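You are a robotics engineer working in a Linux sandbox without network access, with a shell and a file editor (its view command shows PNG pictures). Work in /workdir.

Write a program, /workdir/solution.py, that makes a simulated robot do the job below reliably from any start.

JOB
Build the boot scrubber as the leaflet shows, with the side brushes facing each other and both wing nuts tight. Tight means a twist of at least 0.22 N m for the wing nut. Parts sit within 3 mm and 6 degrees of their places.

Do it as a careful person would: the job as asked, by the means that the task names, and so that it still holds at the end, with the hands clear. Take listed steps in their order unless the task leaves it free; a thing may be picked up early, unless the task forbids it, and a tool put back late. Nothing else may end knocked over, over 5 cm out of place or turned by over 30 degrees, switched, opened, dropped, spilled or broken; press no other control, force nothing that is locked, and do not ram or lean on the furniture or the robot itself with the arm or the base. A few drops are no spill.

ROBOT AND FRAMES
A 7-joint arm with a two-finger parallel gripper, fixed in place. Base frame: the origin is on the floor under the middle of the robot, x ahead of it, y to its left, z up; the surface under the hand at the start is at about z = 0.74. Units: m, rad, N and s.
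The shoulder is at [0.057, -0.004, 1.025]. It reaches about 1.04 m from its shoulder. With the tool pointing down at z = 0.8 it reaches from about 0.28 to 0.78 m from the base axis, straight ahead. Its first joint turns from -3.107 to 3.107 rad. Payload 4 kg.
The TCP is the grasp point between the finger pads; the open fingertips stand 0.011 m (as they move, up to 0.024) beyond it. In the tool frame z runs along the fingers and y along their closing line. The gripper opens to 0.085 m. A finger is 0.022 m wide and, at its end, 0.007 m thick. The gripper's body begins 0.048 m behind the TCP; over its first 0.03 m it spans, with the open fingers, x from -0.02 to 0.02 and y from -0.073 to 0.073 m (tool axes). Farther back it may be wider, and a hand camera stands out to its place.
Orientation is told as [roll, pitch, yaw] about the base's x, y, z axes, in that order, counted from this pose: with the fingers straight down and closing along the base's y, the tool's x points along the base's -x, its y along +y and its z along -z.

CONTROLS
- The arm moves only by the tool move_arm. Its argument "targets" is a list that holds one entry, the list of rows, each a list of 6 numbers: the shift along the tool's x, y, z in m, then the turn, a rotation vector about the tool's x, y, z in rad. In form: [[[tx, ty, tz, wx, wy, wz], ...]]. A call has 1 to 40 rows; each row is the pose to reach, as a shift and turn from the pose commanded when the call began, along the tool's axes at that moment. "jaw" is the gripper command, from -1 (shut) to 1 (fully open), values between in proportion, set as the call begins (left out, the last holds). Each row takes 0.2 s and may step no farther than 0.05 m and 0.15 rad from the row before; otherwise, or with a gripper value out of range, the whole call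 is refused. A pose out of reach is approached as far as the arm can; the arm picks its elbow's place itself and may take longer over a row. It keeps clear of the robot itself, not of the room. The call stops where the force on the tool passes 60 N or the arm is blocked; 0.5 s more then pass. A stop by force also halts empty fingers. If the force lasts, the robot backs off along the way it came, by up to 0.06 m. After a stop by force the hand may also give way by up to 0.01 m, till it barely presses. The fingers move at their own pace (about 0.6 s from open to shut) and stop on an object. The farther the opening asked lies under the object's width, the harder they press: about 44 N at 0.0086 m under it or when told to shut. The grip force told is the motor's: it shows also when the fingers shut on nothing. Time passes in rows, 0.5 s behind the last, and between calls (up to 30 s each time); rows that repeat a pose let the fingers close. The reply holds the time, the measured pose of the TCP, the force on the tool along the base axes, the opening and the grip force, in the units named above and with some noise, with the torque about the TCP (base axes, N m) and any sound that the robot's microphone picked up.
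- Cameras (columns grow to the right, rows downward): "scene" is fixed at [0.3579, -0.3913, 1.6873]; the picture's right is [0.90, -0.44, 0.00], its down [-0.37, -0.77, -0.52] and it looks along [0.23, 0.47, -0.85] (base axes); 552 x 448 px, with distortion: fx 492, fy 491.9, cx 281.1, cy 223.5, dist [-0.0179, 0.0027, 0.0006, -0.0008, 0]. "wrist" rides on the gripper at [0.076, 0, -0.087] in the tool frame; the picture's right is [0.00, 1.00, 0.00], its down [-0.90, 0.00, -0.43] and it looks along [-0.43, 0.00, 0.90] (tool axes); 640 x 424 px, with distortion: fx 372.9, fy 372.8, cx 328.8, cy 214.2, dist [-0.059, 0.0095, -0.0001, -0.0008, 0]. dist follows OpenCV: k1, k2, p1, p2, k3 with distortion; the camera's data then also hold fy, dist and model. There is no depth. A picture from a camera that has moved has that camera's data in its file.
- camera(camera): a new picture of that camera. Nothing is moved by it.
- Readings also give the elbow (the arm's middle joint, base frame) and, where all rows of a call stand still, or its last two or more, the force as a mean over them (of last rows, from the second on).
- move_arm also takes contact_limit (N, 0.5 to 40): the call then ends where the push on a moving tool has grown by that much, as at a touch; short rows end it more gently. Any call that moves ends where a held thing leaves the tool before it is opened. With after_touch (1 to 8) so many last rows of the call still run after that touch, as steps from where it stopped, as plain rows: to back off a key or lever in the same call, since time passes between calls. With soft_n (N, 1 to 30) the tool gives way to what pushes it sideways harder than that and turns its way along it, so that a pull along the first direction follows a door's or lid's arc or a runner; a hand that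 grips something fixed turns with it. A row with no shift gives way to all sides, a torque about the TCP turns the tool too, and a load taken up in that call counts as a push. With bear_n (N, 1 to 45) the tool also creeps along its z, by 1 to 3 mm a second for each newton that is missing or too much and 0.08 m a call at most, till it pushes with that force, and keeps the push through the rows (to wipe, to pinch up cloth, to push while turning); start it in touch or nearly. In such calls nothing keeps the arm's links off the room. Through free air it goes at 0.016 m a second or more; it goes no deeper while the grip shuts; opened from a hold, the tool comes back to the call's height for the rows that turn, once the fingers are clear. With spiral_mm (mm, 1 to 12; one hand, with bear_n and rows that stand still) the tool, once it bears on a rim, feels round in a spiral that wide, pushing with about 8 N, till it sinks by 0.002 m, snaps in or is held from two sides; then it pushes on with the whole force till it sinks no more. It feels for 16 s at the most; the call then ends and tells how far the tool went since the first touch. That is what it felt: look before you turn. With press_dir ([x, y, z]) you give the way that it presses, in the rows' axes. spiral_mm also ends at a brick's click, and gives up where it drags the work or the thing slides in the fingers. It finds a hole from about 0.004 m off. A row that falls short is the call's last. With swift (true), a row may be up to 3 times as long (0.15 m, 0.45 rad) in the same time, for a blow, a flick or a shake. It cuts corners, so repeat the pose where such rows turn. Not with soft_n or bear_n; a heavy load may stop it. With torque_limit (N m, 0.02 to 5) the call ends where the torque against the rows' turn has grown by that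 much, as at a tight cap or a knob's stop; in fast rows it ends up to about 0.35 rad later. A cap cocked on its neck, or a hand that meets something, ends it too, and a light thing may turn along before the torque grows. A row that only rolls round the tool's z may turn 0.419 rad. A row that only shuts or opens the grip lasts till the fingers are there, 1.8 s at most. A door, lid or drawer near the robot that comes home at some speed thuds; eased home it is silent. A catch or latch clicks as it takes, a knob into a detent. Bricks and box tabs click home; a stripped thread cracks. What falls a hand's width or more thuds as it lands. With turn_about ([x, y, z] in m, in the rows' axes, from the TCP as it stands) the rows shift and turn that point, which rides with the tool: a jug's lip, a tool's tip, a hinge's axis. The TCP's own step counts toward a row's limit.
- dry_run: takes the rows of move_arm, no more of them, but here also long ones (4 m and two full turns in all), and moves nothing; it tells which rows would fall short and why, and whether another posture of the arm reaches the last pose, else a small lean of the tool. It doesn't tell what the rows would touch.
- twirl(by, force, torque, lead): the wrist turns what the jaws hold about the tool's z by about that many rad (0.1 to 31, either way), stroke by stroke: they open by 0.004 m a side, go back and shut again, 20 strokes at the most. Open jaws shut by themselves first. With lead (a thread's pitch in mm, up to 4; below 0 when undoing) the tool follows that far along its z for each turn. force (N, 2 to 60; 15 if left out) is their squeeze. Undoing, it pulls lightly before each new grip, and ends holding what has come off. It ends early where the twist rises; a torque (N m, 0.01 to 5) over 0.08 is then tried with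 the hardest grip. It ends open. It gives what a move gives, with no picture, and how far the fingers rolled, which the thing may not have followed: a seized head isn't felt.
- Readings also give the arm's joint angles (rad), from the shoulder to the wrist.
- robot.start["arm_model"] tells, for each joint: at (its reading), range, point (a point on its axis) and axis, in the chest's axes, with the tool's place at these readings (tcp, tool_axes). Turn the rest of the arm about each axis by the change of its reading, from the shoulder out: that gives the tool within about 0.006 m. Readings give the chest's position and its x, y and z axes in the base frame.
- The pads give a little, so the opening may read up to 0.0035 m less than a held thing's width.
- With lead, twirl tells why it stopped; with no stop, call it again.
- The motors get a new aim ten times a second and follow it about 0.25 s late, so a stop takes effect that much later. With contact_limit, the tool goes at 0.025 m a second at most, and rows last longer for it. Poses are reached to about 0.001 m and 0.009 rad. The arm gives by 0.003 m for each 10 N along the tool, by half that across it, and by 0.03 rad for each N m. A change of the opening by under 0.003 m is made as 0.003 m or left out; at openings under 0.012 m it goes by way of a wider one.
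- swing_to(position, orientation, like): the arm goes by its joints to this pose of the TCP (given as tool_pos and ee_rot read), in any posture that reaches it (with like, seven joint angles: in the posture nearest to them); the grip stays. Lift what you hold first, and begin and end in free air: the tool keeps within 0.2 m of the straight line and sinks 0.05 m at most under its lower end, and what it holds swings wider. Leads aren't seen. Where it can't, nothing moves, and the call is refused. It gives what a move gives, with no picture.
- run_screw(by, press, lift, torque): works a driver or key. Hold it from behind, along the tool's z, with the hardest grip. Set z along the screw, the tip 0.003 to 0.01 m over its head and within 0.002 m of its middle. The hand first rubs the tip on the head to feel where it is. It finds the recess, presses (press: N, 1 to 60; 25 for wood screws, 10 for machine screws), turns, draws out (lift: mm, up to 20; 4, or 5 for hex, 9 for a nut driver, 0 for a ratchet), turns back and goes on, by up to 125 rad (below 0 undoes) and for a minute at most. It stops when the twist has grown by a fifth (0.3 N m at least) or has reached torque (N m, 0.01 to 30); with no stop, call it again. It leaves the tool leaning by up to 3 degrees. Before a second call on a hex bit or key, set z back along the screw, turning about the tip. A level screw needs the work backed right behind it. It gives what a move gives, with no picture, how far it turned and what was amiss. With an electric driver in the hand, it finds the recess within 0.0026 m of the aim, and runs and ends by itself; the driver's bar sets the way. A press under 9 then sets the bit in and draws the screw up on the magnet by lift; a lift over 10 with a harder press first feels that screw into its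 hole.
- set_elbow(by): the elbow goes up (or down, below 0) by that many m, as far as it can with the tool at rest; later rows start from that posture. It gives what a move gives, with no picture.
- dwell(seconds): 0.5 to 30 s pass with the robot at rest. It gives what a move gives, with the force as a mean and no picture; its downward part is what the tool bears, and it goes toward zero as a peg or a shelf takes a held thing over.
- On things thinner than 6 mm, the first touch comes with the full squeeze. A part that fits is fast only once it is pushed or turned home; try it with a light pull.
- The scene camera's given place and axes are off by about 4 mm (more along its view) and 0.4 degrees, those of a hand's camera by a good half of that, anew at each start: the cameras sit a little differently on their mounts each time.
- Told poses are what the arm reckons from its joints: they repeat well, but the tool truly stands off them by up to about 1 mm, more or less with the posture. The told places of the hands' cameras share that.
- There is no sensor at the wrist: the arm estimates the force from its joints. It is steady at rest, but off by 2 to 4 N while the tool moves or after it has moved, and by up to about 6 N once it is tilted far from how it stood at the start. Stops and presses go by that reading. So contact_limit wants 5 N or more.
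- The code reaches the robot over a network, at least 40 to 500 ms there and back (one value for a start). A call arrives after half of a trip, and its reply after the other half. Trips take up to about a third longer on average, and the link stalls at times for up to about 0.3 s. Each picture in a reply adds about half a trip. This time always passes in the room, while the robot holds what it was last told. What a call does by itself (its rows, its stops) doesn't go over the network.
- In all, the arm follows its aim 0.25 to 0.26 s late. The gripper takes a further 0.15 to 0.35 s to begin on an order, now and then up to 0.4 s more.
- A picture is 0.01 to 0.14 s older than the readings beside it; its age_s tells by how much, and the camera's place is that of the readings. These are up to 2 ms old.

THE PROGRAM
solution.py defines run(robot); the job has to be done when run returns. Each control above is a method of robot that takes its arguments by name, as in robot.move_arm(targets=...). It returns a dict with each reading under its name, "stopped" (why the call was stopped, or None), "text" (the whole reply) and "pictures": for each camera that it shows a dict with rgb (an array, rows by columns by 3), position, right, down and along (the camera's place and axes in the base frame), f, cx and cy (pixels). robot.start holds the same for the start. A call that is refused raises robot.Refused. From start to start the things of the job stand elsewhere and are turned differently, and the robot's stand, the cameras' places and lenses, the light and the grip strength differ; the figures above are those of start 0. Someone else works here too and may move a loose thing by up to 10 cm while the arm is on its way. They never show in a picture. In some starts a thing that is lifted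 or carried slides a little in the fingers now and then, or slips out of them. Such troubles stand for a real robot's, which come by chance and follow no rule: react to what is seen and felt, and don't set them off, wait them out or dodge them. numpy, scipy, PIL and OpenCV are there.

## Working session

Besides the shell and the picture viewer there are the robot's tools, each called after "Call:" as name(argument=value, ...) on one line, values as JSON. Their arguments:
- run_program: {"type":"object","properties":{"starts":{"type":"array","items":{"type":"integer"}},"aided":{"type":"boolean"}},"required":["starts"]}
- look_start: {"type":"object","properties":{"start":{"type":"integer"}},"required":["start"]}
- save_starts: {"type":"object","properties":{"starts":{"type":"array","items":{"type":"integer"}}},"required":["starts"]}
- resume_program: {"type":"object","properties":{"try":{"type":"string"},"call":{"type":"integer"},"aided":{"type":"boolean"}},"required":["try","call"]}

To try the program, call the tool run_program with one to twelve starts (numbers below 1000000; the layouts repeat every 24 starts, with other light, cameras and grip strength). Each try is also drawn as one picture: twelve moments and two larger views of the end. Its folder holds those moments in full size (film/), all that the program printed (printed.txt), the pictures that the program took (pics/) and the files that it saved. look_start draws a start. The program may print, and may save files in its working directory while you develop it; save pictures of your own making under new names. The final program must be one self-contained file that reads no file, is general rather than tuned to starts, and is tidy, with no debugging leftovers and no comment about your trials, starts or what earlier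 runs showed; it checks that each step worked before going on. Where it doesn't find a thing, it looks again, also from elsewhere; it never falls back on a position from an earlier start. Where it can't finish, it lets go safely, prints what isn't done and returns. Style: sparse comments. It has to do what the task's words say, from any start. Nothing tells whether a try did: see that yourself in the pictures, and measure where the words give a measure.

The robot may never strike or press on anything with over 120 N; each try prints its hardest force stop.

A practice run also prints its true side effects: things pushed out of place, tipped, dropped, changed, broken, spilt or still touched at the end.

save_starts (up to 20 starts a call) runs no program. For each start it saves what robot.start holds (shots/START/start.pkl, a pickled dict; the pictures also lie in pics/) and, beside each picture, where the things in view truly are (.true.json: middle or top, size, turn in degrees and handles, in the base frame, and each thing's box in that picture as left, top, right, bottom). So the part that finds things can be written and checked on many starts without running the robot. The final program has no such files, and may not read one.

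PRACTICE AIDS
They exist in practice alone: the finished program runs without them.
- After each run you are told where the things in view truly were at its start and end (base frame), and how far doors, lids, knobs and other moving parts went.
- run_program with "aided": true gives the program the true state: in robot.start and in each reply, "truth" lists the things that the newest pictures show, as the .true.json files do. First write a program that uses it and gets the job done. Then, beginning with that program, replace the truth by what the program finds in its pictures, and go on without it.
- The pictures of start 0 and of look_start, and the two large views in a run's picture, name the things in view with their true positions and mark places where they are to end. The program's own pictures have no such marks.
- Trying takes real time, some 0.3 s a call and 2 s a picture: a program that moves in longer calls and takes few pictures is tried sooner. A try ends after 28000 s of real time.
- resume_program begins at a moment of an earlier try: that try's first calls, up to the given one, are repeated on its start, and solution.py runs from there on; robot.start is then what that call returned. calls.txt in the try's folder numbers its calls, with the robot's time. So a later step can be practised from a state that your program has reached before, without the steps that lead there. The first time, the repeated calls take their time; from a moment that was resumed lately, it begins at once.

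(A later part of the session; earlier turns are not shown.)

```bash
cd /workdir/dev; cat b_see.py
```

```text
# ---------------------------------------------------------------- seeing

def log_colours(rgb):
    """Red and blue against green, and brightness, all as logarithms."""
    logs = np.log(cv2.GaussianBlur(rgb.astype(np.float32), (0, 0), 1.0) + 8)
    return logs[..., 0] - logs[..., 1], logs[..., 2] - logs[..., 1], logs[..., 1]


def table_tint(picture):
    """The commonest colour among the brighter pixels."""
    red, blue, light = log_colours(picture["rgb"])
    bright = light > np.median(light) - 0.2
    counts, reds, blues = np.histogram2d(red[bright], blue[bright], 60, [(-0.2, 0.4), (-0.5, 0.1)])
    i, j = np.unravel_index(cv2.blur(counts, (3, 3)).argmax(), counts.shape)
    near = bright & (np.hypot(red - reds[i], blue - blues[j]) < 0.04)
    return np.array([np.median(values[near]) for values in (red, blue, light)])


def grown(mask, pixels):
    disc = cv2.getStructuringElement(cv2.MORPH_ELLIPSE, (2 * pixels + 1,) * 2)
    return cv2.dilate(mask.astype(np.uint8), disc) > 0


def patches(mask, least):
    """The connected patches of a mask that have at least so many pixels."""
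    count, labels, stats, _ = cv2.connectedComponentsWithStats(mask.astype(np.uint8))
    return [labels == i for i in range(1, count) if stats[i, cv2.CC_STAT_AREA] >= least]


def hull(mask):
    filled = np.zeros(mask.shape, np.uint8)
    if mask.any():
        cv2.fillConvexPoly(filled, cv2.convexHull(cv2.findNonZero(mask.astype(np.uint8))), 1)
    return filled > 0


def told_eye(picture):
    eye = frame(picture["position"])
    eye[:3, :3] = np.transpose([picture["right"], picture["down"], picture["along"]])
    return eye


class View:
    """One picture of the hand camera, which sits at `mount` on the tool. `screens` ride with the tool too."""

    def __init__(self, picture, tool, screens, tint, mount):
        self.picture, self.tool, self.screens, self.tint = picture, tool, screens, tint
        self.eye = tool @ mount
        self.shape = picture["rgb"].shape[:2]
        self.lens = np.array([[picture["f"], 0, picture["cx"]], [0, picture["fy"], picture["cy"]], [0, 0, 1]])
        self.scale = picture["f"] / (self.eye[2, 3] - TABLE_Z)
        self.smooth = cv2.GaussianBlur(picture["rgb"].astype(np.float32), (0, 0), 0.7)

    def project(self, points, eye=None):
        eye = self.eye if eye is None else eye
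        local = (points - eye[:3, 3]) @ eye[:3, :3]
        x, y = np.clip(local[:, :2] / np.maximum(local[:, 2:], 0.005), -2, 2).T
        k1, k2, p1, p2, k3 = self.picture["dist"]
        rr = x * x + y * y
        gain = 1 + rr * (k1 + rr * (k2 + rr * k3))
        bent = np.stack([x * gain + 2 * p1 * x * y + p2 * (rr + 2 * x * x),
                         y * gain + 2 * p2 * x * y + p1 * (rr + 2 * y * y)], 1)
        return bent * self.lens.diagonal()[:2] + self.lens[:2, 2]

    def ray(self, pixel):
        x, y = cv2.undistortPoints(np.array([[pixel]], float), self.lens, np.array(self.picture["dist"], float))[0, 0]
        return unit(self.eye[:3, :3] @ [x, y, 1])

    def at_height(self, pixel, z):
        ray = self.ray(pixel)
        return self.eye[:3, 3] + ray * (z - self.eye[2, 3]) / min(ray[2], -0.05)

    def sample(self, image, pixels, outside):
        u, v = np.round(pixels).astype(int).T
        inside = (u >= 2) & (v >= 2) & (u < self.shape[1] - 2) & (v < self.shape[0] - 2)
        return np.where(inside, image[v * inside, u * inside], outside)

    def cover(self, solids, pose):
        mask = np.zeros(self.shape, np.uint8)
        for solid in solids:
            pixels = np.round(self.project(placed(pose, solid.corners))).astype(np.int32)
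            cv2.fillConvexPoly(mask, cv2.convexHull(pixels), 1)
        return mask > 0

    @cached_property
    def hand(self):
        return grown(self.cover(self.screens, self.tool), 4)

    @cached_property
    def colours(self):
        red, blue, light = (values - tint for values, tint in zip(log_colours(self.picture["rgb"]), self.tint))
        plain = (np.abs(red) < 0.05) & (np.abs(blue) < 0.05) & (light > -0.7)
        if plain.mean() > 0.05:
            light = light - np.median(light[plain])
        colours = np.full(self.shape, TABLE, np.uint8)
        colours[blue > 0.055] = STEEL
        colours[(light < -0.9) | ((light < -0.65) & (blue > 0.04))] = BLACK
        colours[(red < -0.15) & (blue < 0.1)] = GREEN
        warm = (red > 0.085) & (red - blue > 0.15)
        colours[warm] = np.where((light < -1.0) | (red > 0.33), BROWN, WOOD)[warm]
        colours[self.hand] = HIDDEN
        return colours

    @cached_property
    def foreign(self):
        """The leaflet and other big pale things."""
        pale = cv2.morphologyEx((self.colours == STEEL).astype(np.uint8), cv2.MORPH_OPEN, np.ones((5, 5), np.uint8))
        return sum(map(hull, patches(grown(pale, 4), (0.055 * self.scale) ** 2)), np.zeros(self.shape, bool))

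    @cached_property
    def top(self):
        """The table top, which is smooth and of one colour, with all that lies on it."""
        light = cv2.GaussianBlur(log_colours(self.picture["rgb"])[2], (0, 0), 1.2)
        smooth = np.hypot(*np.gradient(light)) < 0.012
        table = cv2.erode((smooth & (self.colours == TABLE)).astype(np.uint8), np.ones((5, 5), np.uint8))
        return hull(sum(patches(table, 12000), np.zeros(self.shape, bool))) & ~self.foreign

    def unexplained(self, things):
        """The colours, less those that these things account for. The base's plate stays, as a background."""
        colours = self.colours.copy()
        solids = [solid for thing in things for solid in thing.solids if solid.corners[:, 2].max() > TABLE_Z + 0.02]
        for stuff in range(GREEN, HIDDEN):
            cover = grown(self.cover([solid for solid in solids if solid.stuff == stuff], np.eye(4)), 4)
            colours[cover & (AGREEMENT[stuff][self.colours] > 0)] = HIDDEN
        return colours

    def match(self, model, pose, colours):
        """Summed agreement of the model's colours with the picture, pixels seen, pixels in all."""
        pixels = self.project(placed(pose, model.corners))
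        low = np.floor(pixels.min(0)).astype(int)
        high = np.ceil(pixels.max(0)).astype(int) + 1
        if (high - low).max() > 1200:
            return 0.0, 0, 1
        drawn = np.zeros((high - low)[::-1], np.uint8)
        outlines = np.split(np.round((pixels - low) * 8).astype(np.int32), model.splits)
        for i in np.argsort(-norm(placed(pose, model.middles) - self.eye[:3, 3], axis=1)):
            cv2.fillConvexPoly(drawn, cv2.convexHull(outlines[i]), model.solids[i].stuff, shift=3)
        (u0, v0), (u1, v1) = (np.clip(corner, 0, self.shape[::-1]) for corner in (low, high))
        inside = drawn[max(v0 - low[1], 0):max(v1 - low[1], 0), max(u0 - low[0], 0):max(u1 - low[0], 0)]
        if inside.size == 0:
            return 0.0, 0, 1
        pairs = np.bincount((inside * 7 + colours[v0:v1, u0:u1]).ravel(), minlength=42).reshape(6, 7)[1:]
        return float((pairs * AGREEMENT[1:]).sum()), pairs[:, :HIDDEN].sum(), max(np.count_nonzero(drawn), 1)

    def agreement(self, model, pose):
        """Mean agreement of the model's colours with the picture, and the share of it that is in sight."""
        agreement, seen, whole = self.match(model, pose, self.colours)
        return agreement / max(seen, 1), seen / whole

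    def visible_edges(self, model, pose):
        """Edge samples of the model that show: points in its frame, pixels, and normals in the picture."""
        eye = placed(inv(pose), self.eye[:3, 3])
        points, tangents, left, right = model.edges.transpose(1, 0, 2)
        front_left, front_right = ((normal * (eye - points)).sum(1) > 0 for normal in (left, right))
        bend = (left * right).sum(1)
        keep = np.where((bend > 0.6) & (bend < 0.9999), front_left != front_right, front_left | front_right)
        points, tangents = points[keep], tangents[keep]
        pixels = self.project(placed(pose, points))
        along = self.project(placed(pose, points + 1e-4 * tangents)) - pixels
        keep = ~self.sample(self.hand, pixels, True)
        for solid in model.solids:
            keep &= ~solid.hides(eye, points)
        return points[keep], pixels[keep], unit(along[keep])[:, ::-1] * [1, -1]

    def find_edges(self, pixels, normals, reach):
        """Distance along each normal to the likeliest edge, and how clear that edge is (0 to 1)."""
        steps = np.arange(-reach - 1, reach + 1.01, 0.5)
        across = normals[:, ::-1] * [1, -1]
        profile = 0
        for side in (-1, 0, 1):
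            grid = ((pixels + side * across)[:, None] + steps[:, None] * normals[:, None]).astype(np.float32)
            profile = profile + cv2.remap(self.smooth, grid, None, cv2.INTER_CUBIC, borderMode=cv2.BORDER_REPLICATE)
        slope = norm(profile[:, 2:] - profile[:, :-2], axis=2) / 3
        before, here, after, steps = slope[:, :-2], slope[:, 1:-1], slope[:, 2:], steps[2:-2]
        peaks = here * (here >= before) * (here >= after)
        best = np.arange(len(pixels)), (np.sqrt(peaks) * np.exp(-(steps / reach) ** 2)).argmax(1)
        curve = np.minimum(before[best] - 2 * here[best] + after[best], -1e-6)
        fraction = np.clip(0.25 * (before[best] - after[best]) / curve, -0.25, 0.25)
        return steps[best[1]] + fraction, np.clip((peaks[best] - 3) / 10, 0, 1)


# How far a pose may give in each of its six freedoms, in m and rad.
ON_TABLE = np.array([0.02, 0.02, 0, 0, 0, 0.3])
LEVEL = np.array([0.003, 0.003, 0.003, 0, 0, 0.1])
ANYHOW = np.array([0.003, 0.003, 0.003, 0.1, 0.1, 0.1])
IN_HAND = np.array([0.004, 0.001, 0.003, 0.005, 0.06, 0.01])
MOUNT = np.array([0.003, 0.003, 0.003, 0.003, 0.003, 0.003])


def upright_at(model, pose):
    return frame(placed(pose, model.middle))


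def fit_edges(views, model, pose, give, about=None, reaches=(6, 4, 3, 2), mount=None):
    """Pose that lays the model's edges on those in the pictures, and the share of edges that agree.

    Given a mount, the camera's seat on the hand is fitted as well and returned in place of the share.
    """
    about = upright_at(model, pose) if about is None else about
    spread = np.r_[give, np.zeros(6) if mount is None else MOUNT]
    free = np.flatnonzero(spread)
    state, share = np.zeros(12), 0.0

    def pixels_of(view, points, state):
        eye = view.eye if mount is None else view.tool @ stepped(mount, state[6:])
        return view.project(placed(nudged(pose, about, state[:6]), points), eye)

    for reach in reaches:
        found = []
        for view in views:
            points, _, normals = view.visible_edges(model, nudged(pose, about, state[:6]))
            if len(points) > 5:
                pixels = pixels_of(view, points, state)
                slopes = [((pixels_of(view, points, state + 1e-6 * np.eye(12)[k]) - pixels) * normals).sum(1) / 1e-6
                          for k in free]
                found.append(np.c_[(*view.find_edges(pixels, normals, reach), *slopes)])
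        if not found:
            break
        found = np.vstack(found)
        misses, clear, slopes = found[:, 0], found[:, 1], found[:, 2:]
        stiffness, step = 4 / spread[free] ** 2, np.zeros(len(free))
        for _ in range(6):
            weights = clear / (1 + ((misses - slopes @ step) / max(0.5, reach / 4)) ** 2)
            step = np.linalg.solve(slopes.T @ (slopes * weights[:, None]) + np.diag(stiffness),
                                   slopes.T @ (weights * misses) - stiffness * state[free])
        state[free] += step
        share = float(np.mean(np.sqrt(clear) * (np.abs(misses - slopes @ step) < 1)))
    fitted = nudged(pose, about, state[:6])
    return (fitted, share) if mount is None else (fitted, stepped(mount, state[6:]))


def climb(score, model, pose, steps, axes=None, halvings=3):
    """Pattern search for the pose with the highest score, turning about the model's middle."""
    best, steps = score(pose), np.array(steps, float)
    for _ in range(halvings + 1):
        for _ in range(8):
            before = best
            for k, sign in product(np.flatnonzero(steps), (1, -1)):
                about = upright_at(model, pose)
                if axes is not None:
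                    about[:3, :3] = axes
                trial = nudged(pose, about, sign * steps[k] * np.eye(6)[k])
                value = score(trial)
                if value > best:
                    best, pose = value, trial
            if best == before:
                break
        steps /= 2
    return best, pose


class Thing:
    """A model at a pose. `merit` tells how well one picture showed it; an examined thing was fitted to several."""

    def __init__(self, model, pose, merit=0.0, examined=False):
        self.model, self.pose, self.merit, self.examined = model, pose, merit, examined

    @property
    def middle(self):
        return placed(self.pose, self.model.middle)

    @property
    def solids(self):
        return [solid.at(self.pose) for solid in self.model.solids]

    @property
    def upright(self):
        return self.pose[2, 2] > 0.995

    def overlaps(self, other):
        return norm(self.middle - other.middle) < (self.model.size.min() + other.model.size.min()) / 2.4


def lay_over(view, model, pixel, colours, rest):
    """The pose near a pixel that agrees best with the picture, and its share of matching edges."""
    def score(pose):
        return view.match(model, pose, colours)[0]

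    x, y, _ = view.at_height(pixel, placed(model.resting(rest), model.middle)[2])
    poses = [model.resting(spun(yaw) @ rest, x, y) for yaw in np.arange(20) * PI / 10]
    if model is not NUT:  # steel mirrors the table, so its colours say little
        step = model.size.min() / 4
        climbs = [climb(score, model, pose, (step, step, 0, 0, 0, 0.15)) for pose in sorted(poses, key=score)[-3:]]
        poses = [max(climbs, key=lambda found: found[0])[1]]
    reach = max(4, 0.003 * view.scale)
    fits = [fit_edges([view], model, pose, ON_TABLE, reaches=(reach, 0.7 * reach, 2)) for pose in poses]
    return max(fits, key=lambda fit: fit[1])


def small_patches(mask, most):
    _, labels, stats, _ = cv2.connectedComponentsWithStats(mask.astype(np.uint8))
    return mask & (stats[:, cv2.CC_STAT_AREA] < most)[labels]


def densest(seeds, blur):
    _, peak, _, pixel = cv2.minMaxLoc(cv2.GaussianBlur(seeds.astype(np.float32), (0, 0), blur))
    return pixel if peak > 0.2 else None


def find_base(view, model):
    """The base as a picture shows it, if it does."""
    pixel = densest((view.colours == GREEN) & view.top, 0.04 * view.scale)
    if pixel is None:
        return None
    pose, share = lay_over(view, model, pixel, view.colours, frame())
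    agreement, sight = view.agreement(model, pose)
    return Thing(BASE, pose, sight * share) if sight > 0.4 and agreement > 0.6 else None


def find_parts(view, colours):
    """Parts that lie on the table. What has been explained is blanked out in `colours`."""
    things = []
    for models, least_agreement, least_share in (([SOLE, SIDE], 0.55, 0.4), ([SLEEVE], 0.35, 0.6), ([NUT], -0.1, 0.55)):
        _, girth, length = view.scale * np.sort(models[0].size)
        blobs = (colours != TABLE) & (colours != HIDDEN) & ~view.foreign
        seeds = np.isin(colours, models[0].stuffs) & view.top & small_patches(blobs, 7 * girth * length)
        for _ in range(6):
            pixel = densest(seeds, 0.4 * girth)
            if pixel is None:
                break
            fits = [(model, *lay_over(view, model, pixel, colours, frame())) for model in models]
            model, pose, share = max(fits, key=lambda fit: view.match(fit[0], fit[1], colours)[0])
            agreement, seen, whole = view.match(model, pose, colours)
            cover = grown(view.cover(model.solids, pose), 3)
            ring = colours[grown(cover, 5) & ~cover]
            alone = np.sum(ring == TABLE) / max(np.sum(ring != HIDDEN), 1)
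            seeds &= ~cover & (cv2.circle(np.zeros(view.shape, np.uint8), pixel, int(girth / 2), 1, -1) == 0)
            if seen > 0.7 * whole and agreement > least_agreement * seen and share > least_share and alone > 0.65:
                things.append(Thing(model, pose, (seen / whole) ** 3 * share * np.sqrt(view.scale)))
                colours[cover] = HIDDEN
    return things


def middle_of_colours(views, colours, model, point):
    """The middle of the space near the point that shows the model's colours in all the pictures."""
    pitch, span = model.size.min() / 6, 0.05 + model.size.max() / 2
    grid = np.moveaxis(np.mgrid[-span:span:pitch, -span:span:pitch, 0.004:0.14:pitch], 0, -1)
    points, votes = grid.reshape(-1, 3) + [*point[:2], TABLE_Z], 1
    for view, seen in zip(views, colours):
        seen = view.sample(seen, view.project(points), HIDDEN)
        votes = votes * (np.isin(seen, model.stuffs) + 0.2 * (seen == HIDDEN) + 0.01)
    dense = gaussian_filter(votes.reshape(grid.shape[:3]), 2) * np.exp(-(norm(grid[..., :2], axis=-1) / span) ** 2)
    middle = points[dense.argmax()]
    for _ in range(6):
        middle = np.average(points, 0, votes * np.exp(-(norm(points - middle, axis=1) / model.size.max() * 1.7) ** 4))
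    return middle


def tidied(model, pose):
    """Of the poses that look alike, the one with z upward and, for a sleeve, with y level."""
    if model in REVERSIBLE and pose[2, 2] < 0:
        pose = nudged(pose, pose @ frame(model.middle), [0, 0, 0, 0, PI, 0])
    return pose @ spun(heading(pose[2, :2])) if model is SLEEVE else pose


def fit_anyhow(views, model, point, known):
    """The part near the point, however it has tumbled, if the pictures show one."""
    colours = [view.unexplained(known) for view in views]

    def match(pose):
        return np.sum([view.match(model, pose, seen) for view, seen in zip(views, colours)], 0)

    def score(pose):
        return match(pose)[0]

    def fitted(pose, give):
        pose, share = fit_edges(views, model.among(known, pose), pose, give, upright_at(model, pose), (7, 5, 3, 2))
        return tidied(model, pose), share

    middle, step, fits = middle_of_colours(views, colours, model, point), model.size.min() / 5, []
    for up in RESTS:
        poses = [model.resting(spun(yaw) @ frame(turn=between(up, UP)), *middle[:2]) for yaw in np.arange(24) * PI / 12]
        poses += [raised(pose, max(middle[2] - placed(pose, model.middle)[2], 0)) for pose in poses]
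        starts = []
        for pose in sorted(poses, key=score, reverse=True):
            if len(starts) < 3 and all(apart(pose, start)[1] > 0.7 for start in starts):
                starts.append(pose)
        starts += [climb(score, model, pose, (step, step, step, 0.15, 0.15, 0.15), halvings=2)[1] for pose in starts]
        fits += [fitted(pose, ANYHOW) for pose in starts]
    best = max(1, *(score(pose) for pose, _ in fits))
    pose, share = max(fits, key=lambda fit: fit[1] + score(fit[0]) / best)
    if pose[2, 2] > 0.97:
        level = fitted(nudged(pose, upright_at(model, pose), [0, 0, 0, *between(pose[:3, 2], UP)]), LEVEL)
        pose, share = level if level[1] > share - 0.12 else (pose, share)
    agreement, seen, whole = match(pose)
    least_share, least_agreement = (0.55, 0.25) if model is NUT else (0.42, 0.7)
    DEBUG.append((share, agreement / max(seen, 1), seen / whole))
    if share > least_share and agreement > least_agreement * seen and seen > 0.25 * whole:
        return Thing(model, pose, agreement, examined=True)
    return None
```

```bash
cd /workdir/dev; cat c_arm.py
```

```text
# ---------------------------------------------------------------- the arm

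SHOULDER = np.array([0.06, 0.0, 1.025])
UPPER_ARM, FOREARM, HAND = 0.421, 0.314, 0.309
REACH = 0.722
ROLL_RANGE = 2.8
CAMERA = np.array([0.076, 0.0, -0.087])
OPEN = 0.085
TRAVEL_Z, TRAVEL_RADIUS = 0.95, 0.66
DOWN = np.diag([1.0, -1.0, -1.0, 1.0])


def from_polar(radius, bearing, height, lean_x=0.0, lean_y=0.0, roll=0.0):
    """A tool pose told about the shoulder. Without lean and roll it points down, the camera outermost."""
    leaning = frame((radius, 0, height), (lean_x, lean_y, 0))
    return frame((*SHOULDER[:2], 0), (0, 0, bearing)) @ leaning @ spun(roll) @ DOWN


def to_polar(tool):
    out = tool[:3, 3] - SHOULDER
    axes = (spun(-heading(out)) @ tool)[:3, :3]
    lean = between(-UP, axes[:, 2])
    roll = heading(frame(turn=-lean)[:3, :3] @ axes[:, 0])
    return np.array([norm(out[:2]), heading(out), tool[2, 3], *lean[:2], roll])


def radius_of(pose):
    return norm(pose[:2, 3] - SHOULDER[:2])


def wrist_of(tool):
    return tool[:3, 3] - HAND * tool[:3, 2] - SHOULDER


def within_reach(tool):
    """The pose, drawn toward the shoulder as far as need be."""
    wrist = wrist_of(tool)
    excess = max(norm(wrist[:2]) - np.sqrt(REACH ** 2 - wrist[2] ** 2), 0)
    return frame((*(-excess * unit(wrist[:2])), 0)) @ tool


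def bend_of(tool):
    """The tool's axes in those of the forearm with the elbow up: z along it, x the way that the wrist bends."""
    wrist = wrist_of(tool)
    span = norm(wrist)
    droop = np.arccos(min((span ** 2 + FOREARM ** 2 - UPPER_ARM ** 2) / (2 * span * FOREARM), 1)) if span > 0.2 else PI
    forearm = spun(heading(wrist)) @ frame(turn=(0, np.arccos(wrist[2] / span) + droop, 0))
    return forearm[:3, :3].T @ tool[:3, :3]


def reachable(tool):
    """Whether the arm gets there with its wrist neither straight nor near a stop."""
    if not 0.255 < norm(wrist_of(tool)) < REACH + 1e-6:
        return False
    bend = bend_of(tool)
    last_joint = heading(bend[2])
    roll = last_joint + wrap(to_polar(tool)[5] - last_joint)
    return bend[0, 2] > 0.12 and bend[2, 2] > np.cos(1.95) and max(abs(last_joint), abs(roll)) < ROLL_RANGE


class Arm:
    """Moves the tool and keeps track of the aim: the pose last commanded, from which the rows are counted."""

    def __init__(self, robot):
        self.robot = robot
        self.held, self.width, self.trust = None, OPEN, 1
        self.read(robot.start)

    def call(self, control, **arguments):
        try:
            return getattr(self.robot, control)(**arguments)
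        except self.robot.Refused as why:
            raise Setback(f"{control} was refused: {why}") from None

    def read(self, reply, aim=None):
        self.tool = frame(reply["tool_pos"])
        self.tool[:3, :3] = Rotation.from_euler("xyz", reply["ee_rot"]).as_matrix() @ np.diag([-1, 1, -1])
        self.aim, self.trust = (self.tool, 1) if aim is None else (aim, self.trust)
        before, self.width = self.width, reply["grip_width"]
        self.moment, self.joints, self.stopped = reply["moment"], reply["joint angles"], reply["stopped"]
        if self.held:
            name = self.held.model.name
            if self.width < 0.002 or reply["grip_force"] < 5:
                self.held = None
                raise Setback(f"the {name} slipped out of the fingers")
            if abs(self.width - before) > 0.004:
                raise Setback(f"the {name} is coming loose")

    def settle(self):
        """In free air, draws the aim toward the measured pose; the less, the longer it has held good."""
        self.trust = min(self.trust + 1, 4)
        miss = offset(self.aim, self.tool)
        gains = np.where(np.abs(miss) > np.repeat([0.0018, 0.015], 3), 1, 1 / self.trust)
        self.aim = stepped(self.aim, gains * miss)

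    @property
    def roll(self):
        return self.joints[6] + wrap(to_polar(self.tool)[5] - self.joints[6])

    def send(self, rows, opening=None, **options):
        """Makes one call and tells whether it got to its last row."""
        if opening is not None:
            options["jaw"] = float(np.clip(2 * opening / OPEN - 1, -1, 1))
        reply = self.call("move_arm", targets=[np.asarray(rows).tolist()], **options)
        arrived = not reply["stopped"] and "out of reach" not in reply["text"]
        way, aim = rows[-1], None
        if "on the row's line" in reply["text"]:
            aim = stepped(self.aim, way * (placed(inv(self.aim), reply["tool_pos"]) @ way[:3]) / (way[:3] @ way[:3]))
        elif arrived and "bear_n" not in options:
            aim = stepped(self.aim, way)
        self.read(reply, aim)
        return arrived

    def line(self, goal, **options):
        way = offset(self.aim, goal)
        return self.send(np.linspace(0, way, 2 + int(max(norm(way[:3]) / 0.02, norm(way[3:]) / 0.12)))[1:], **options)

    def reach(self, goal, **options):
        if not self.line(goal, **options):
            raise Setback("the arm was stopped on its way")
        self.settle()

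    def rise(self, height):
        self.line(within_reach(raised(self.aim, max(height - self.aim[2, 3], 0))))

    def grip(self, opening):
        self.send(np.zeros((1, 6)), opening)

    def spin(self, angle, sink=0.0, **options):
        """Rolls the tool about its own axis, clockwise as seen from behind."""
        return self.send(np.linspace(0, [0, 0, sink, 0, 0, angle], 2 + int(abs(angle) / 0.21))[1:], **options)

    def route(self, goal, floor):
        """Corners of a way up, in, round the shoulder, out and down that never rolls through the last joint's stop."""
        start, end = np.r_[to_polar(self.aim)[:5], self.roll], to_polar(goal)
        shift, turn = apart(self.aim, goal)
        if shift < 0.02 and turn < 0.3 and abs(start[5] - end[5]) < 1:
            return [np.linspace(start, end, 10)]
        corners = [start, *(np.r_[min(ends[0], TRAVEL_RADIUS), ends[1:]] for ends in (start, end)), end]
        way = np.vstack([np.linspace(*leg, count) for *leg, count in zip(corners, corners[1:], (30, 90, 30))])
        for polar in way:
            while polar[4] < 0 and bend_of(from_polar(*polar))[0, 2] < 0.1:
                polar[4] += 0.02
            polar[2] = max(polar[2], floor(from_polar(*polar)))
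        gone = np.r_[0, np.cumsum(norm(np.diff(way, axis=0) * [1, 0.55, 0, 0.1, 0.1, 0.06], axis=1))]
        way[:, 2] = (way[:, 2] - 1.5 * np.abs(gone - gone[:, None])).max(1)
        return [np.linspace(start, way[0], 40), way, np.linspace(way[-1], end, 40)]

    def drive(self, legs, opening):
        poses = []
        for leg in legs:
            fine = [within_reach(from_polar(*polar)) for polar in leg]
            for pose, after in zip(fine, fine[1:]):
                pace = 0.025 if self.held or pose[2, 3] < TRAVEL_Z - MM else 0.04
                if np.any(np.array(apart(poses[-1] if poses else self.aim, after)) > (pace, 0.14)):
                    poses.append(pose)
            poses.append(fine[-1])
        while poses:
            count = next((i for i, pose in enumerate(poses[:40]) if apart(self.aim, pose)[1] > 2.6), 40)
            if not self.send([offset(self.aim, pose) for pose in poses[:count]], opening):
                return False
            poses = poses[count:]
        return True

    def regroup(self):
        """High over the table, swings the arm back into its plainest posture."""
        self.rise(1.05)
        bearing = to_polar(self.tool)[1]
        x, y, z = from_polar(0.5, bearing, 1.1)[:3, 3]
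        self.read(self.call("swing_to", position=[x, y, z], orientation=[0, 0, wrap(bearing + PI)],
                            like=[bearing, 0.3, 0, 1.3, 0, 1.5, 0]))

    def travel(self, goal, opening=None, floor=lambda tool: TRAVEL_Z):
        """Goes to the goal; on the way the TCP keeps above what `floor` gives for each pose."""
        goal = within_reach(goal)
        for afresh in (False, True):
            if afresh:
                self.regroup()
            arrived = self.drive(self.route(goal, floor), opening)
            if self.stopped:
                raise Setback("the arm was stopped on its way")
            if arrived and abs(self.joints[2]) > 0.9:
                self.read(self.call("set_elbow", by=0.2), self.aim)
            if arrived and (afresh or abs(self.joints[2]) < 1.7 and abs(self.joints[4]) < 2.3):
                self.settle()
                if apart(self.tool, goal)[0] > 0.004:
                    self.reach(goal)
                return
        raise Setback("the arm cannot get there")

    def twist(self):
        """The steady torque about the vertical."""
        self.read(self.call("dwell", seconds=0.5), self.aim)
        return self.moment[2]

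    def picture(self):
        return self.call("camera", camera="wrist")["pictures"]["wrist"]
```

```bash
cd /workdir/dev; cat d_bench.py
```

```text
# ---------------------------------------------------------------- what is known of the table

# Camera places over the table: radius and bearing from the shoulder, outward lean.
SURVEY = [(0.46, -0.26, 0.0), (0.70, -0.42, 0.12), (0.70, 0.21, 0.12), (0.70, 0.84, 0.12), (0.46, 0.61, 0.0)]
SECOND_SURVEY = [(0.40, 1.2, 0.0), (0.66, 1.2, 0.2), (0.72, 0.52, 0.3), (0.72, -0.1, 0.3), (0.66, -0.8, 0.2),
                 (0.40, -0.8, 0.0), (0.36, 0.2, 0.0), (0.56, 0.2, 0.0)]
CELL, MAP_CORNER, MAP_SHAPE = 0.005, np.array([-0.2, -0.9]), (320, 400)
BASE_GIVE = np.array([0.004, 0.004, 0.001, 0.002, 0.002, 0.03])
SEATED = np.array([0.002, 0.002, 0.002, 0.02, 0.02, 0.1])
CARRY_HEIGHT = 0.055


def lookout(radius, bearing, lean):
    return from_polar(radius, bearing, 1.22, lean_y=-0.44 - lean) @ frame(-CAMERA)


def cells_of(points):
    cells = np.round((np.asarray(points)[..., :2] - MAP_CORNER) / CELL).astype(np.int32)
    return tuple(np.clip(cells, 0, np.array(MAP_SHAPE) - 1).T)


def relief_of(things):
    """A map of how high these things rise over the table."""
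    heights = np.zeros(MAP_SHAPE, np.float32)
    for solid in sorted((solid for thing in things for solid in thing.solids), key=lambda s: s.corners[:, 2].max()):
        outline = cv2.convexHull(np.column_stack(cells_of(solid.corners)[::-1]).astype(np.int32))
        cv2.fillConvexPoly(heights, outline, float(solid.corners[:, 2].max() - TABLE_Z))
    return heights


def distances_within(mask):
    return CELL * cv2.distanceTransform(mask.astype(np.uint8), cv2.DIST_L2, 5)


def misfit(model, seat, pose):
    """A part's shift from a seat and its turn from it, but for turns that make no difference."""
    local = inv(seat) @ pose
    yaw = heading(local[:3, 0])
    return local[:3, 3], np.hypot({SOLE: wrap(2 * yaw) / 2, SIDE: yaw}.get(model, 0), norm(between(local[:3, 2], UP)))


class Bench:
    """The base, the parts fitted to it (in its frame), the loose parts, and what else rises from the table."""

    def __init__(self, arm):
        self.arm = arm
        eye = told_eye(arm.robot.start["pictures"]["wrist"])
        self.tint, self.mount = None, stepped(np.eye(4), offset(arm.tool, eye))
        self.base, self.fitted, self.loose = None, [], []
        self.bare = np.zeros(MAP_SHAPE, bool)
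        self.skyline = np.zeros(MAP_SHAPE)

    @property
    def assembly(self):
        return BASE.among(self.fitted, np.eye(4))

    @property
    def things(self):
        return [Thing(self.assembly, self.base)] + self.loose

    def count(self, model):
        return sum(thing.model is model for thing in self.loose + self.fitted)

    def look(self):
        picture, held = self.arm.picture(), self.arm.held
        self.tint = table_tint(picture) if self.tint is None else self.tint
        screens = finger_solids(self.arm.width) + (held.solids if held else [])
        return View(picture, self.arm.tool, screens, self.tint, self.mount)

    def again(self, view, screens=None):
        return View(view.picture, view.tool, screens or view.screens, self.tint, self.mount)

    def look_from(self, tool):
        self.arm.travel(tool, None if self.arm.held else OPEN)
        return self.look()

    def over_base(self, height, roll):
        return from_polar(*to_polar(self.base)[:2], height, roll=roll)

    def facing(self, point, roll):
        """A tool pose from which the camera sees the point from close by, if there is one."""
        radius, bearing, height = to_polar(frame(point))[:3]
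        for lean, distance in product((0, 0.15, 0.3, 0.45, 0.6, 0.8), (0.25, 0.29)):
            tool = from_polar(radius, bearing, height, lean_y=-lean, roll=roll)
            tool = tool @ frame(-placed(self.mount, [0, 0, distance]))
            if reachable(tool) and self.clearance(placed(tool, hand_cloud(OPEN)), self.things) > 0.02:
                return tool
        return None

    def first_survey(self):
        places = SURVEY if self.arm.tool[1, 3] < 0 else SURVEY[::-1]
        views = [self.look_from(lookout(*place)) for place in places]
        self.locate_base(views)
        self.calibrate()
        for view in views:
            self.note(self.again(view))

    def locate_base(self, views=()):
        found = [base for base in (find_base(view, self.assembly) for view in views) if base]
        places = [] if self.base is None else [self.over_base(1.1, 0.0)]
        for tool in places + [lookout(*place) for place in SURVEY + SECOND_SURVEY]:
            if not found:
                found = list(filter(None, [find_base(self.look_from(tool), self.assembly)]))
        if not found:
            raise Setback("the base is nowhere to be seen")
        pose = max(found, key=lambda base: base.merit).pose
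        flipped = self.base is not None and pose[:3, 0] @ self.base[:3, 0] < 0
        self.base = pose @ spun(PI * flipped)

    def calibrate(self):
        """Finds how the camera truly sits on the hand, from pictures of the base taken all round."""
        told = self.mount
        for _ in range(3):
            views = [self.look_from(self.over_base(height, roll))
                     for height, roll in ((0.95, -2.1), (1.02, -0.7), (0.92, 0.8), (0.97, 2.2))]
            self.base, self.mount = fit_edges(views, BASE, self.base, ON_TABLE, reaches=(12, 8, 5, 3, 2, 2), mount=told)
            if all(fit_edges([self.again(view)], BASE, self.base, BASE_GIVE / 100, reaches=(2,))[1] > 0.35
                   for view in views):
                return
            self.mount = told
            self.locate_base(views[-1:])
        raise Setback("the pictures of the base do not agree")

    def refit_base(self, view):
        """Brings the base's pose up to date from a close picture; tells whether it showed well enough."""
        assembly = self.assembly
        _, rough = climb(lambda pose: view.match(assembly, pose, view.colours)[0], BASE, self.base,
                         (0.016, 0.016, 0, 0, 0, 0.12), halvings=4)
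        fits = [fit_edges([view], assembly, pose, BASE_GIVE, reaches=(7, 4, 3, 2)) for pose in (self.base, rough)]
        pose, share = fits[1] if fits[1][1] > fits[0][1] + 0.05 else fits[0]
        good = share > 0.35 and view.agreement(assembly, pose)[0] > 0.6
        if good:
            self.base = frame(pose[:3, 3], (0, 0, heading(pose[:3, 0])))
        return good

    def shows_seated(self, view, model, seat):
        """Whether a close picture shows such a part on this seat. A nut's wings may lag behind it."""
        self.fitted.append(Thing(model, seat))
        self.refit_base(view)
        self.fitted.pop()
        seat = self.base @ seat
        starts = [seat @ spun(lag) for lag in (np.arange(-0.6, 0.7, 0.2) if model is NUT else [0])]
        fits = [fit_edges([view], model.among(self.things[:1], start), start, SEATED) for start in starts]
        pose, share = max(fits, key=lambda fit: fit[1])
        shift, turn = misfit(model, seat, pose)
        agreement, seen, _ = view.match(model, pose, view.unexplained(self.things[:1]))
        DEBUG.append((share, agreement / max(seen, 1), *(shift * 1e3), np.degrees(turn)))
        shows = share > 0.5 if model is NUT else share > 0.3 and agreement > 0.6 * seen
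        return shows and norm(shift) < 0.0028 and turn < 0.1

    def revise(self, view):
        """Forgets the parts that a picture shows to be gone, and seeks the base if it has moved."""
        agreement, sight = view.agreement(self.assembly, self.base)
        if sight > 0.15 and agreement < 0.4:
            self.locate_base([view])
        colours = view.unexplained(self.things[:1])
        for thing in list(self.loose):
            agreement, seen, whole = view.match(thing.model, thing.pose, colours)
            if seen > 0.5 * whole and agreement < (-0.1 if thing.model is NUT else 0.2) * seen:
                self.loose.remove(thing)

    def note(self, view):
        """Updates the loose parts and the map of bare table from a picture."""
        self.revise(view)
        colours = view.colours.copy()
        for thing in self.things[:1] + [thing for thing in self.loose if thing.examined]:
            colours[grown(view.cover(thing.model.solids, thing.pose), 4)] = HIDDEN
        for thing in self.loose:
            thing.merit *= 0.9
        rivals, self.loose = self.loose + find_parts(view, colours), []
        for thing in sorted(rivals, key=lambda thing: (not thing.examined, -thing.merit)):
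            if not any(thing.overlaps(other) for other in self.loose):
                self.loose.append(thing)
        self.map_table(view)

    def examine(self, point):
        """Looks at a place from three sides and takes note of the missing part that lies there, if any."""
        tools = [self.facing(point, roll) for roll in np.array([-2, 0, 2]) * (1 if self.arm.roll < 0 else -1)]
        views = [self.look_from(tool) for tool in tools if tool is not None]
        if len(views) > 1:
            found = [fit_anyhow(views, model, point, self.things) for model in PARTS if self.count(model) < 2]
            found = [thing for thing in found if thing and not any(map(thing.overlaps, self.loose))]
            self.loose += sorted(found, key=lambda thing: thing.merit)[-1:]

    def strays(self, view, model):
        """Places where a picture shows the model's colours and nothing known accounts for them."""
        _, girth, length = view.scale * np.sort(model.size)
        seeds = np.isin(view.unexplained(self.things), model.stuffs) & (view.top | view.cover(BASE.solids, self.base))
        for _ in range(4):
            pixel = densest(seeds, 0.4 * girth)
            if pixel is not None:
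                seeds &= cv2.circle(np.zeros(view.shape, np.uint8), pixel, int(0.7 * length), 1, -1) == 0
                point = view.at_height(pixel, TABLE_Z + 0.02)
                if radius_of(frame(point)) < 1.02 and self.skyline[cells_of(point)] < 0.1:
                    yield point

    def search(self, model):
        """Looks round, first where the hand is, until both parts of a kind are accounted for."""
        radius, bearing = to_polar(self.arm.tool)[:2]
        tried = []
        for place in [(np.clip(radius, 0.46, 0.72), bearing, 0.0)] + SURVEY + SECOND_SURVEY:
            view = self.look_from(lookout(*place))
            self.revise(view)
            for point in self.strays(view, model):
                if self.count(model) < 2 and all(norm(point - other) > 0.025 for other in tried):
                    tried.append(point)
                    self.examine(point)
            self.note(view)
            if self.count(model) >= 2:
                return
        raise Setback(f"a {model.name} is nowhere to be seen")

    def map_table(self, view):
        """What has never shown as bare table is taken to rise steeply from its outline."""
        cells = np.insert(np.indices(MAP_SHAPE).reshape(2, -1).T * CELL + MAP_CORNER, 2, TABLE_Z, 1)
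        self.bare |= view.sample((view.colours == TABLE) & view.top, view.project(cells), False).reshape(MAP_SHAPE)
        unknown = ~self.bare & (relief_of(self.things) == 0)
        unknown = cv2.morphologyEx(unknown.astype(np.uint8), cv2.MORPH_OPEN, np.ones((9, 9), np.uint8))
        self.bare |= unknown == 0
        self.skyline = np.minimum(3 * distances_within(unknown), 0.3)

    def clearance(self, points, things):
        """The least gap between the points and the table, what rises from it, and these things."""
        gap = (points[:, 2] - TABLE_Z - self.skyline[cells_of(points)]).min() + 0.003
        points = points[points[:, 2] < TABLE_Z + 0.17]
        for thing in things:
            local = placed(inv(thing.pose), points)
            local = local[np.all(np.abs(local - thing.model.middle) < thing.model.size / 2 + 0.03, axis=1)]
            if len(local):
                gap = min(gap, *(solid.distance(local).min() for solid in thing.model.solids))
        return gap

    def room_beside(self, things):
        """A map of how far it is from each place to one of these things or to the end of the bare table."""
        return distances_within((relief_of(things) == 0) & (self.skyline == 0))

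    def carry(self, goal):
        """Takes the held part to the goal, well over everything on the way but no higher."""
        held, disc = self.arm.held, cv2.getStructuringElement(cv2.MORPH_ELLIPSE, (11, 11))
        relief = np.maximum(cv2.dilate(relief_of(self.things), disc), self.skyline)
        lowest = TABLE_Z + np.maximum(relief + 0.02, CARRY_HEIGHT)
        load = np.vstack([placed(held.pose, held.model.cloud), hand_cloud(round(self.arm.width, 3))[::3]])

        def floor(tool):
            points = placed(tool, load)
            return min(tool[2, 3] + (lowest[cells_of(points)] - points[:, 2]).max(), TRAVEL_Z + 0.03)

        self.arm.travel(goal, floor=floor)
```

```bash
cd /workdir/dev; cat e_plan.py
```

```text
# ---------------------------------------------------------------- planning

STANDOFF = 0.11
STUD_REACH = 0.685
MOST_LEAN = 1.22
SLACK = 0.014

# tips: height of the fingertips over the part's underside while it is fitted; release: opening to let go of it;
# hover: height over the table at which it is lined up; end, home: how near to its seat it is taken, and has to get;
# tipping: from how steep a slant it falls into place by itself.
Hold = namedtuple("Hold", "tips release hover end home tipping")
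HOLDS = {SOLE: Hold(0.009, 0.052, CARRY_HEIGHT, -0.002, 0.003, 0.62),
         SLEEVE: Hold(0.025, 0.036, STUD_TOP + 0.02, 0.008, 0.012, 0.2),
         SIDE: Hold(0.020, 0.070, STUD_TOP + 0.02, -0.002, 0.003, 0.4),
         NUT: Hold(0.003, 0.056, STUD_TOP + 0.02, 0.003, 0.0105, 0.45)}

# Each seat has a twin, half a turn round the base.
SEATS = {SOLE: frame((0, POCKET_Y, PLATE_TOP)), SLEEVE: frame((STUD_X, 0, PLATE_TOP)),
         SIDE: frame((STUD_X, 0, 0.052), (0, 0, -PI / 2)), NUT: frame((STUD_X, 0, 0.097))}

# The tool pose and the opening to grasp a thing, its pose in the tool frame and its width there.
# It goes to a seat on the base, or else the tool takes it to a spot on the table.
Plan = namedtuple("Plan", "thing tool opening held width seat spot")


def grasp(footing, width, tips, tilt=0.0):
    """Tool pose that closes along the footing's y, with the fingertips this high over it."""
    shift = 0.011 * np.sin(tilt)
    return backed(footing @ frame((shift, 0, tips + abs(shift)), (0, -tilt, 0)) @ DOWN, finger_reach(width))


def headings_round(thing, count):
    return heading(thing.middle - SHOULDER) + np.arange(count) * PI / 8


def pinches(thing):
    """Ways to close on a part however it lies: how awkward each is, its footing, width and fingertip height."""
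    model, pose = thing.model, thing.pose
    axes = [pose[:3, 1], pose[:3, 0 if model is NUT else 2]]
    if model is SLEEVE and thing.upright:
        axes = [spun(angle)[:3, 1] for angle in headings_round(thing, 8)]
    alongs = (0, -0.02, 0.02, -0.04, 0.04) if model.size[0] > 0.1 else (0,)
    for axis, sign, along in product(axes, (1, -1), alongs):
        if abs(axis[2]) > 0.75:
            continue
        level = unit(np.cross(sign * axis, UP))
        footing = frame(placed(pose, model.middle + [along, 0, 0]))
        footing[:3, :3] = np.transpose([level, sign * axis, np.cross(level, sign * axis)])
        points = placed(inv(footing) @ pose, model.cloud)
        xs, ys, zs = points[np.abs(points[:, 0]) < 0.013].T
        for tips in {0.003, 0.010, np.ptp(zs) - 0.013, np.ptp(zs) - 0.03}:
            if 0.003 <= tips <= max(np.ptp(zs) - 0.013, 0.003):
                held = zs > zs.min() + tips + 0.002
                width, middle = np.ptp(ys[held]), (ys[held].max() + ys[held].min()) / 2
                touched = xs[held & (np.abs(ys - middle) > width / 2 - 0.0005)].mean()
                awkward = 8 * abs(along) + 12 * min(tips, 0.03) + 0.5 * (model is NUT and width > 0.03)
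                yield awkward, footing @ frame((touched, middle, zs.min())), width, tips


def goals_for(thing):
    """The rests that would leave a part more nearly upright, the best first, and then the one that it has."""
    def uprightness(up):
        return abs(up[2]) if thing.model in REVERSIBLE else up[2]

    present = max(RESTS, key=lambda up: up @ thing.pose[2, :3])
    better = [up for up in RESTS if uprightness(up) > uprightness(present) and not up[0]]
    return sorted(better, key=uprightness, reverse=True) + [present]


def landing(model, held, width, up):
    """How awkward it is to let go of a held part so that `up` ends on top, and the lowest tool pose to do it in.

    Where the hand would meet the table, the part is left on an edge, from which it tips the rest of the way.
    """
    turn = between(held[:3, :3] @ up, -UP)
    options = []
    for short in np.linspace(0, min(norm(turn), HOLDS[model].tipping), 4):
        lean = norm(turn) - short
        tool = model.resting(DOWN @ frame(turn=lean * unit(turn)) @ held) @ inv(held)
        gap = placed(tool, hand_cloud(round(min(width + SLACK, OPEN), 3)))[:, 2].min() - TABLE_Z - 0.003
        if lean < MOST_LEAN and gap > -0.007:
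            options.append((0.5 * lean + 1.5 * short + 200 * max(-gap - MM, 0), raised(tool, -min(gap, 0.004))))
    return min(options, key=lambda option: option[0], default=(None, None))


def seated_tool(model, seat, held):
    """The tool pose that sets a held part on a seat (in the base frame), turned as suits the arm."""
    if model is NUT:
        tool = seat @ inv(held)
        return nudged(tool, seat, [0, 0, 0, 0, 0, 1.3 - to_polar(tool)[5]])
    turn = -heading(inv(held)[:3, 0]) if model is SLEEVE else 0
    tools = [seat @ spun(turn + flip) @ inv(held) for flip in ((0,) if model is SIDE else (PI, 0))]
    if model is SLEEVE and abs(to_polar(tools[0])[5]) < 2.5:
        return tools[0]
    return min(tools, key=lambda tool: abs(to_polar(tool)[5]))


def trail(base, stud, pull):
    """The poses that the base goes through when it is drawn along by a stud."""
    lever = base[:2, 3] - stud
    tail, poses = stud + 1.75 * lever, []
    for share in np.linspace(0, 1, 6):
        head = stud + share * pull
        tail = head + 1.75 * norm(lever) * unit(tail - head)
        turn = heading(tail - head) - heading(lever)
        poses.append(frame((*head, 0), (0, 0, turn)) @ frame((*-stud, 0)) @ base)
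    return poses


class Planner:
    def __init__(self, bench):
        self.bench = bench

    def opening_for(self, tool, width, thing, things, least=0.0):
        """An opening with which the hand gets to this grasp and closes without touching anything, if any."""
        others = [other for other in things if other is not thing]
        if self.bench.clearance(placed(tool, hand_cloud(round(width, 3))), others) < 0.002:
            return None
        for spare, margin in ((0.026, 0.005), (0.018, 0.003), (0.011, 0.002), (0.007, 0.0012)):
            opening = round(min(max(width + spare, least), OPEN), 3)
            if all(self.bench.clearance(placed(backed(tool, back), hand_cloud(opening)), things) > margin
                   for back in (0, 0.02, 0.045, 0.075, STANDOFF)):
                return opening
        return None

    def effort(self, tool):
        """Prefers a wrist near its middle, and the grasp that the hand is already lined up for."""
        shift, turn = apart(self.bench.arm.tool, backed(tool, STANDOFF))
        return 0.1 * abs(to_polar(tool)[5]) - 0.3 * (shift < 0.02 and turn < 0.19)

    def direct(self, thing, seats, things):
        """A straight grasp from which the part goes right onto one of the seats."""
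        model, width = thing.model, thing.model.size[1]
        turns = headings_round(thing, 16) - heading(thing.pose[:3, 0]) if model is SLEEVE else (0, PI)
        tools = [grasp(thing.pose @ frame((0, model.middle[1], 0)) @ spun(turn), width, HOLDS[model].tips)
                 for turn in turns if thing.upright]
        for tool in sorted(filter(reachable, tools), key=self.effort):
            held = inv(tool) @ thing.pose
            goals = [(seated_tool(model, self.bench.base @ seat, held), seat) for seat in seats]
            goals = [(abs(to_polar(goal)[5]), seat) for goal, seat in goals if reachable(goal)]
            opening = goals and self.opening_for(tool, width, thing, things)
            if opening:
                return Plan(thing, tool, opening, held, width, min(goals, key=lambda goal: goal[0])[1], None)
        return None

    def fetch(self, thing, seats=(), reserved=()):
        """Any grasp, however slanted, that brings the part to a free spot, as nearly upright as can be."""
        model, things = thing.model, self.bench.things
        others = [other for other in things if other is not thing]
        room = self.bench.room_beside(others + list(reserved))
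        tilts = (0, 0.25, -0.25, 0.5, -0.45, 0.7, 0.85, 1.0)
        skews = (0,) if model is SLEEVE and thing.upright else (0, 0.2, -0.2, 0.35, -0.35, 0.5, -0.5, 0.62, -0.62)
        for up in goals_for(thing):
            options = []
            for (awkward, footing, width, tips), tilt in product(pinches(thing), tilts):
                held = inv(grasp(footing, width, tips, tilt)) @ thing.pose
                bother, release = landing(model, held, width, up)
                for skew in skews if release is not None else ():
                    tool = grasp(footing @ spun(skew), width, tips, tilt)
                    if reachable(tool) and reachable(within_reach(backed(tool, STANDOFF))):
                        cost = awkward + bother + 0.5 * abs(tilt) + 3 * abs(skew) + self.effort(tool)
                        options.append((cost, tool, held, width, skew, release))
            for _, tool, held, width, skew, release in sorted(options, key=lambda option: option[0])[:400]:
                if skew and self.bench.clearance(placed(tool @ held, model.cloud), others) < 0.002:
                    continue
                opening = self.opening_for(tool, width, thing, things, OPEN if skew else 0)
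                spot = self.free_spot(Thing(model, held), width, release, thing, room, seats) if opening else None
                if spot is not None:
                    return Plan(thing, tool, opening, held, width, None, spot)
        return None

    def free_spot(self, held, width, release, origin, room, seats=()):
        """The tool pose for letting go, moved to a place where the part is clear of everything and easy to take."""
        model, others = held.model, [thing for thing in self.bench.things if thing is not origin]
        hand = hand_cloud(round(min(width + SLACK, OPEN), 3))

        def strain(yaw):
            sideways, inward, roll = to_polar(frame((1, 0, 0)) @ spun(yaw) @ release)[3:]
            return 0.3 * abs(roll) + 0.3 * abs(sideways) + abs(inward + 0.1)

        places = [from_polar(radius, bearing, 0) @ DOWN
                  for radius, bearing in product((0.60, 0.54, 0.48, 0.42, 0.36), np.arange(-0.7, 1.2, 0.09))]
        places.sort(key=lambda place: norm(place[:2, 3] - origin.middle[:2]) + 0.5 * abs(radius_of(place) - 0.54))
        for least, place, yaw in product((0.05, 0.025), places, sorted(np.arange(12) * PI / 6, key=strain)):
            tool = place @ spun(yaw) @ release
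            if room[cells_of(placed(tool @ held.pose, model.cloud))].min() < least:
                continue
            ends = (tool, backed(tool, 0.06))
            if not all(reachable(end) and self.bench.clearance(placed(end, hand), others) > 0.005 for end in ends):
                continue
            left = Thing(model, tidied(model, model.resting(tool @ held.pose, *place[:2, 3])))
            if not (seats and left.upright) or self.direct(left, seats, others + [left]):
                return tool
        return None

    def put_away(self, held, width):
        """A spot for whatever is in the hand."""
        thing = Thing(held.model, self.bench.arm.tool @ held.pose)
        release = landing(held.model, held.pose, width, goals_for(thing)[-1])[1]
        room = self.bench.room_beside(self.bench.things)
        return None if release is None else self.free_spot(held, width, release, thing, room)

    def clear_away(self, things, gap):
        """A plan that moves a loose part which lies within this gap of the things."""
        near = distances_within(relief_of(things) == 0)
        plans = (self.fetch(thing, reserved=things) for thing in self.bench.loose
                 if thing not in things and near[cells_of(placed(thing.pose, thing.model.cloud))].min() < gap)
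        return next(filter(None, plans), None)

    def next_move(self, model, seats):
        """A part that has fallen onto the base comes first, and one that is hemmed in is freed."""
        bench = self.bench
        parts = sorted((thing for thing in bench.loose if thing.model is model),
                       key=lambda thing: norm(thing.middle - bench.arm.tool[:3, 3]))
        on_base = [thing for thing in parts if relief_of(bench.things[:1])[cells_of(thing.middle)] > 0]
        parts = on_base or parts
        for planning in (lambda thing: self.direct(thing, seats, bench.things), lambda thing: self.fetch(thing, seats),
                         lambda thing: self.clear_away([thing], 0.04)):
            plan = next(filter(None, map(planning, parts)), None)
            if plan:
                return plan
        return None
```

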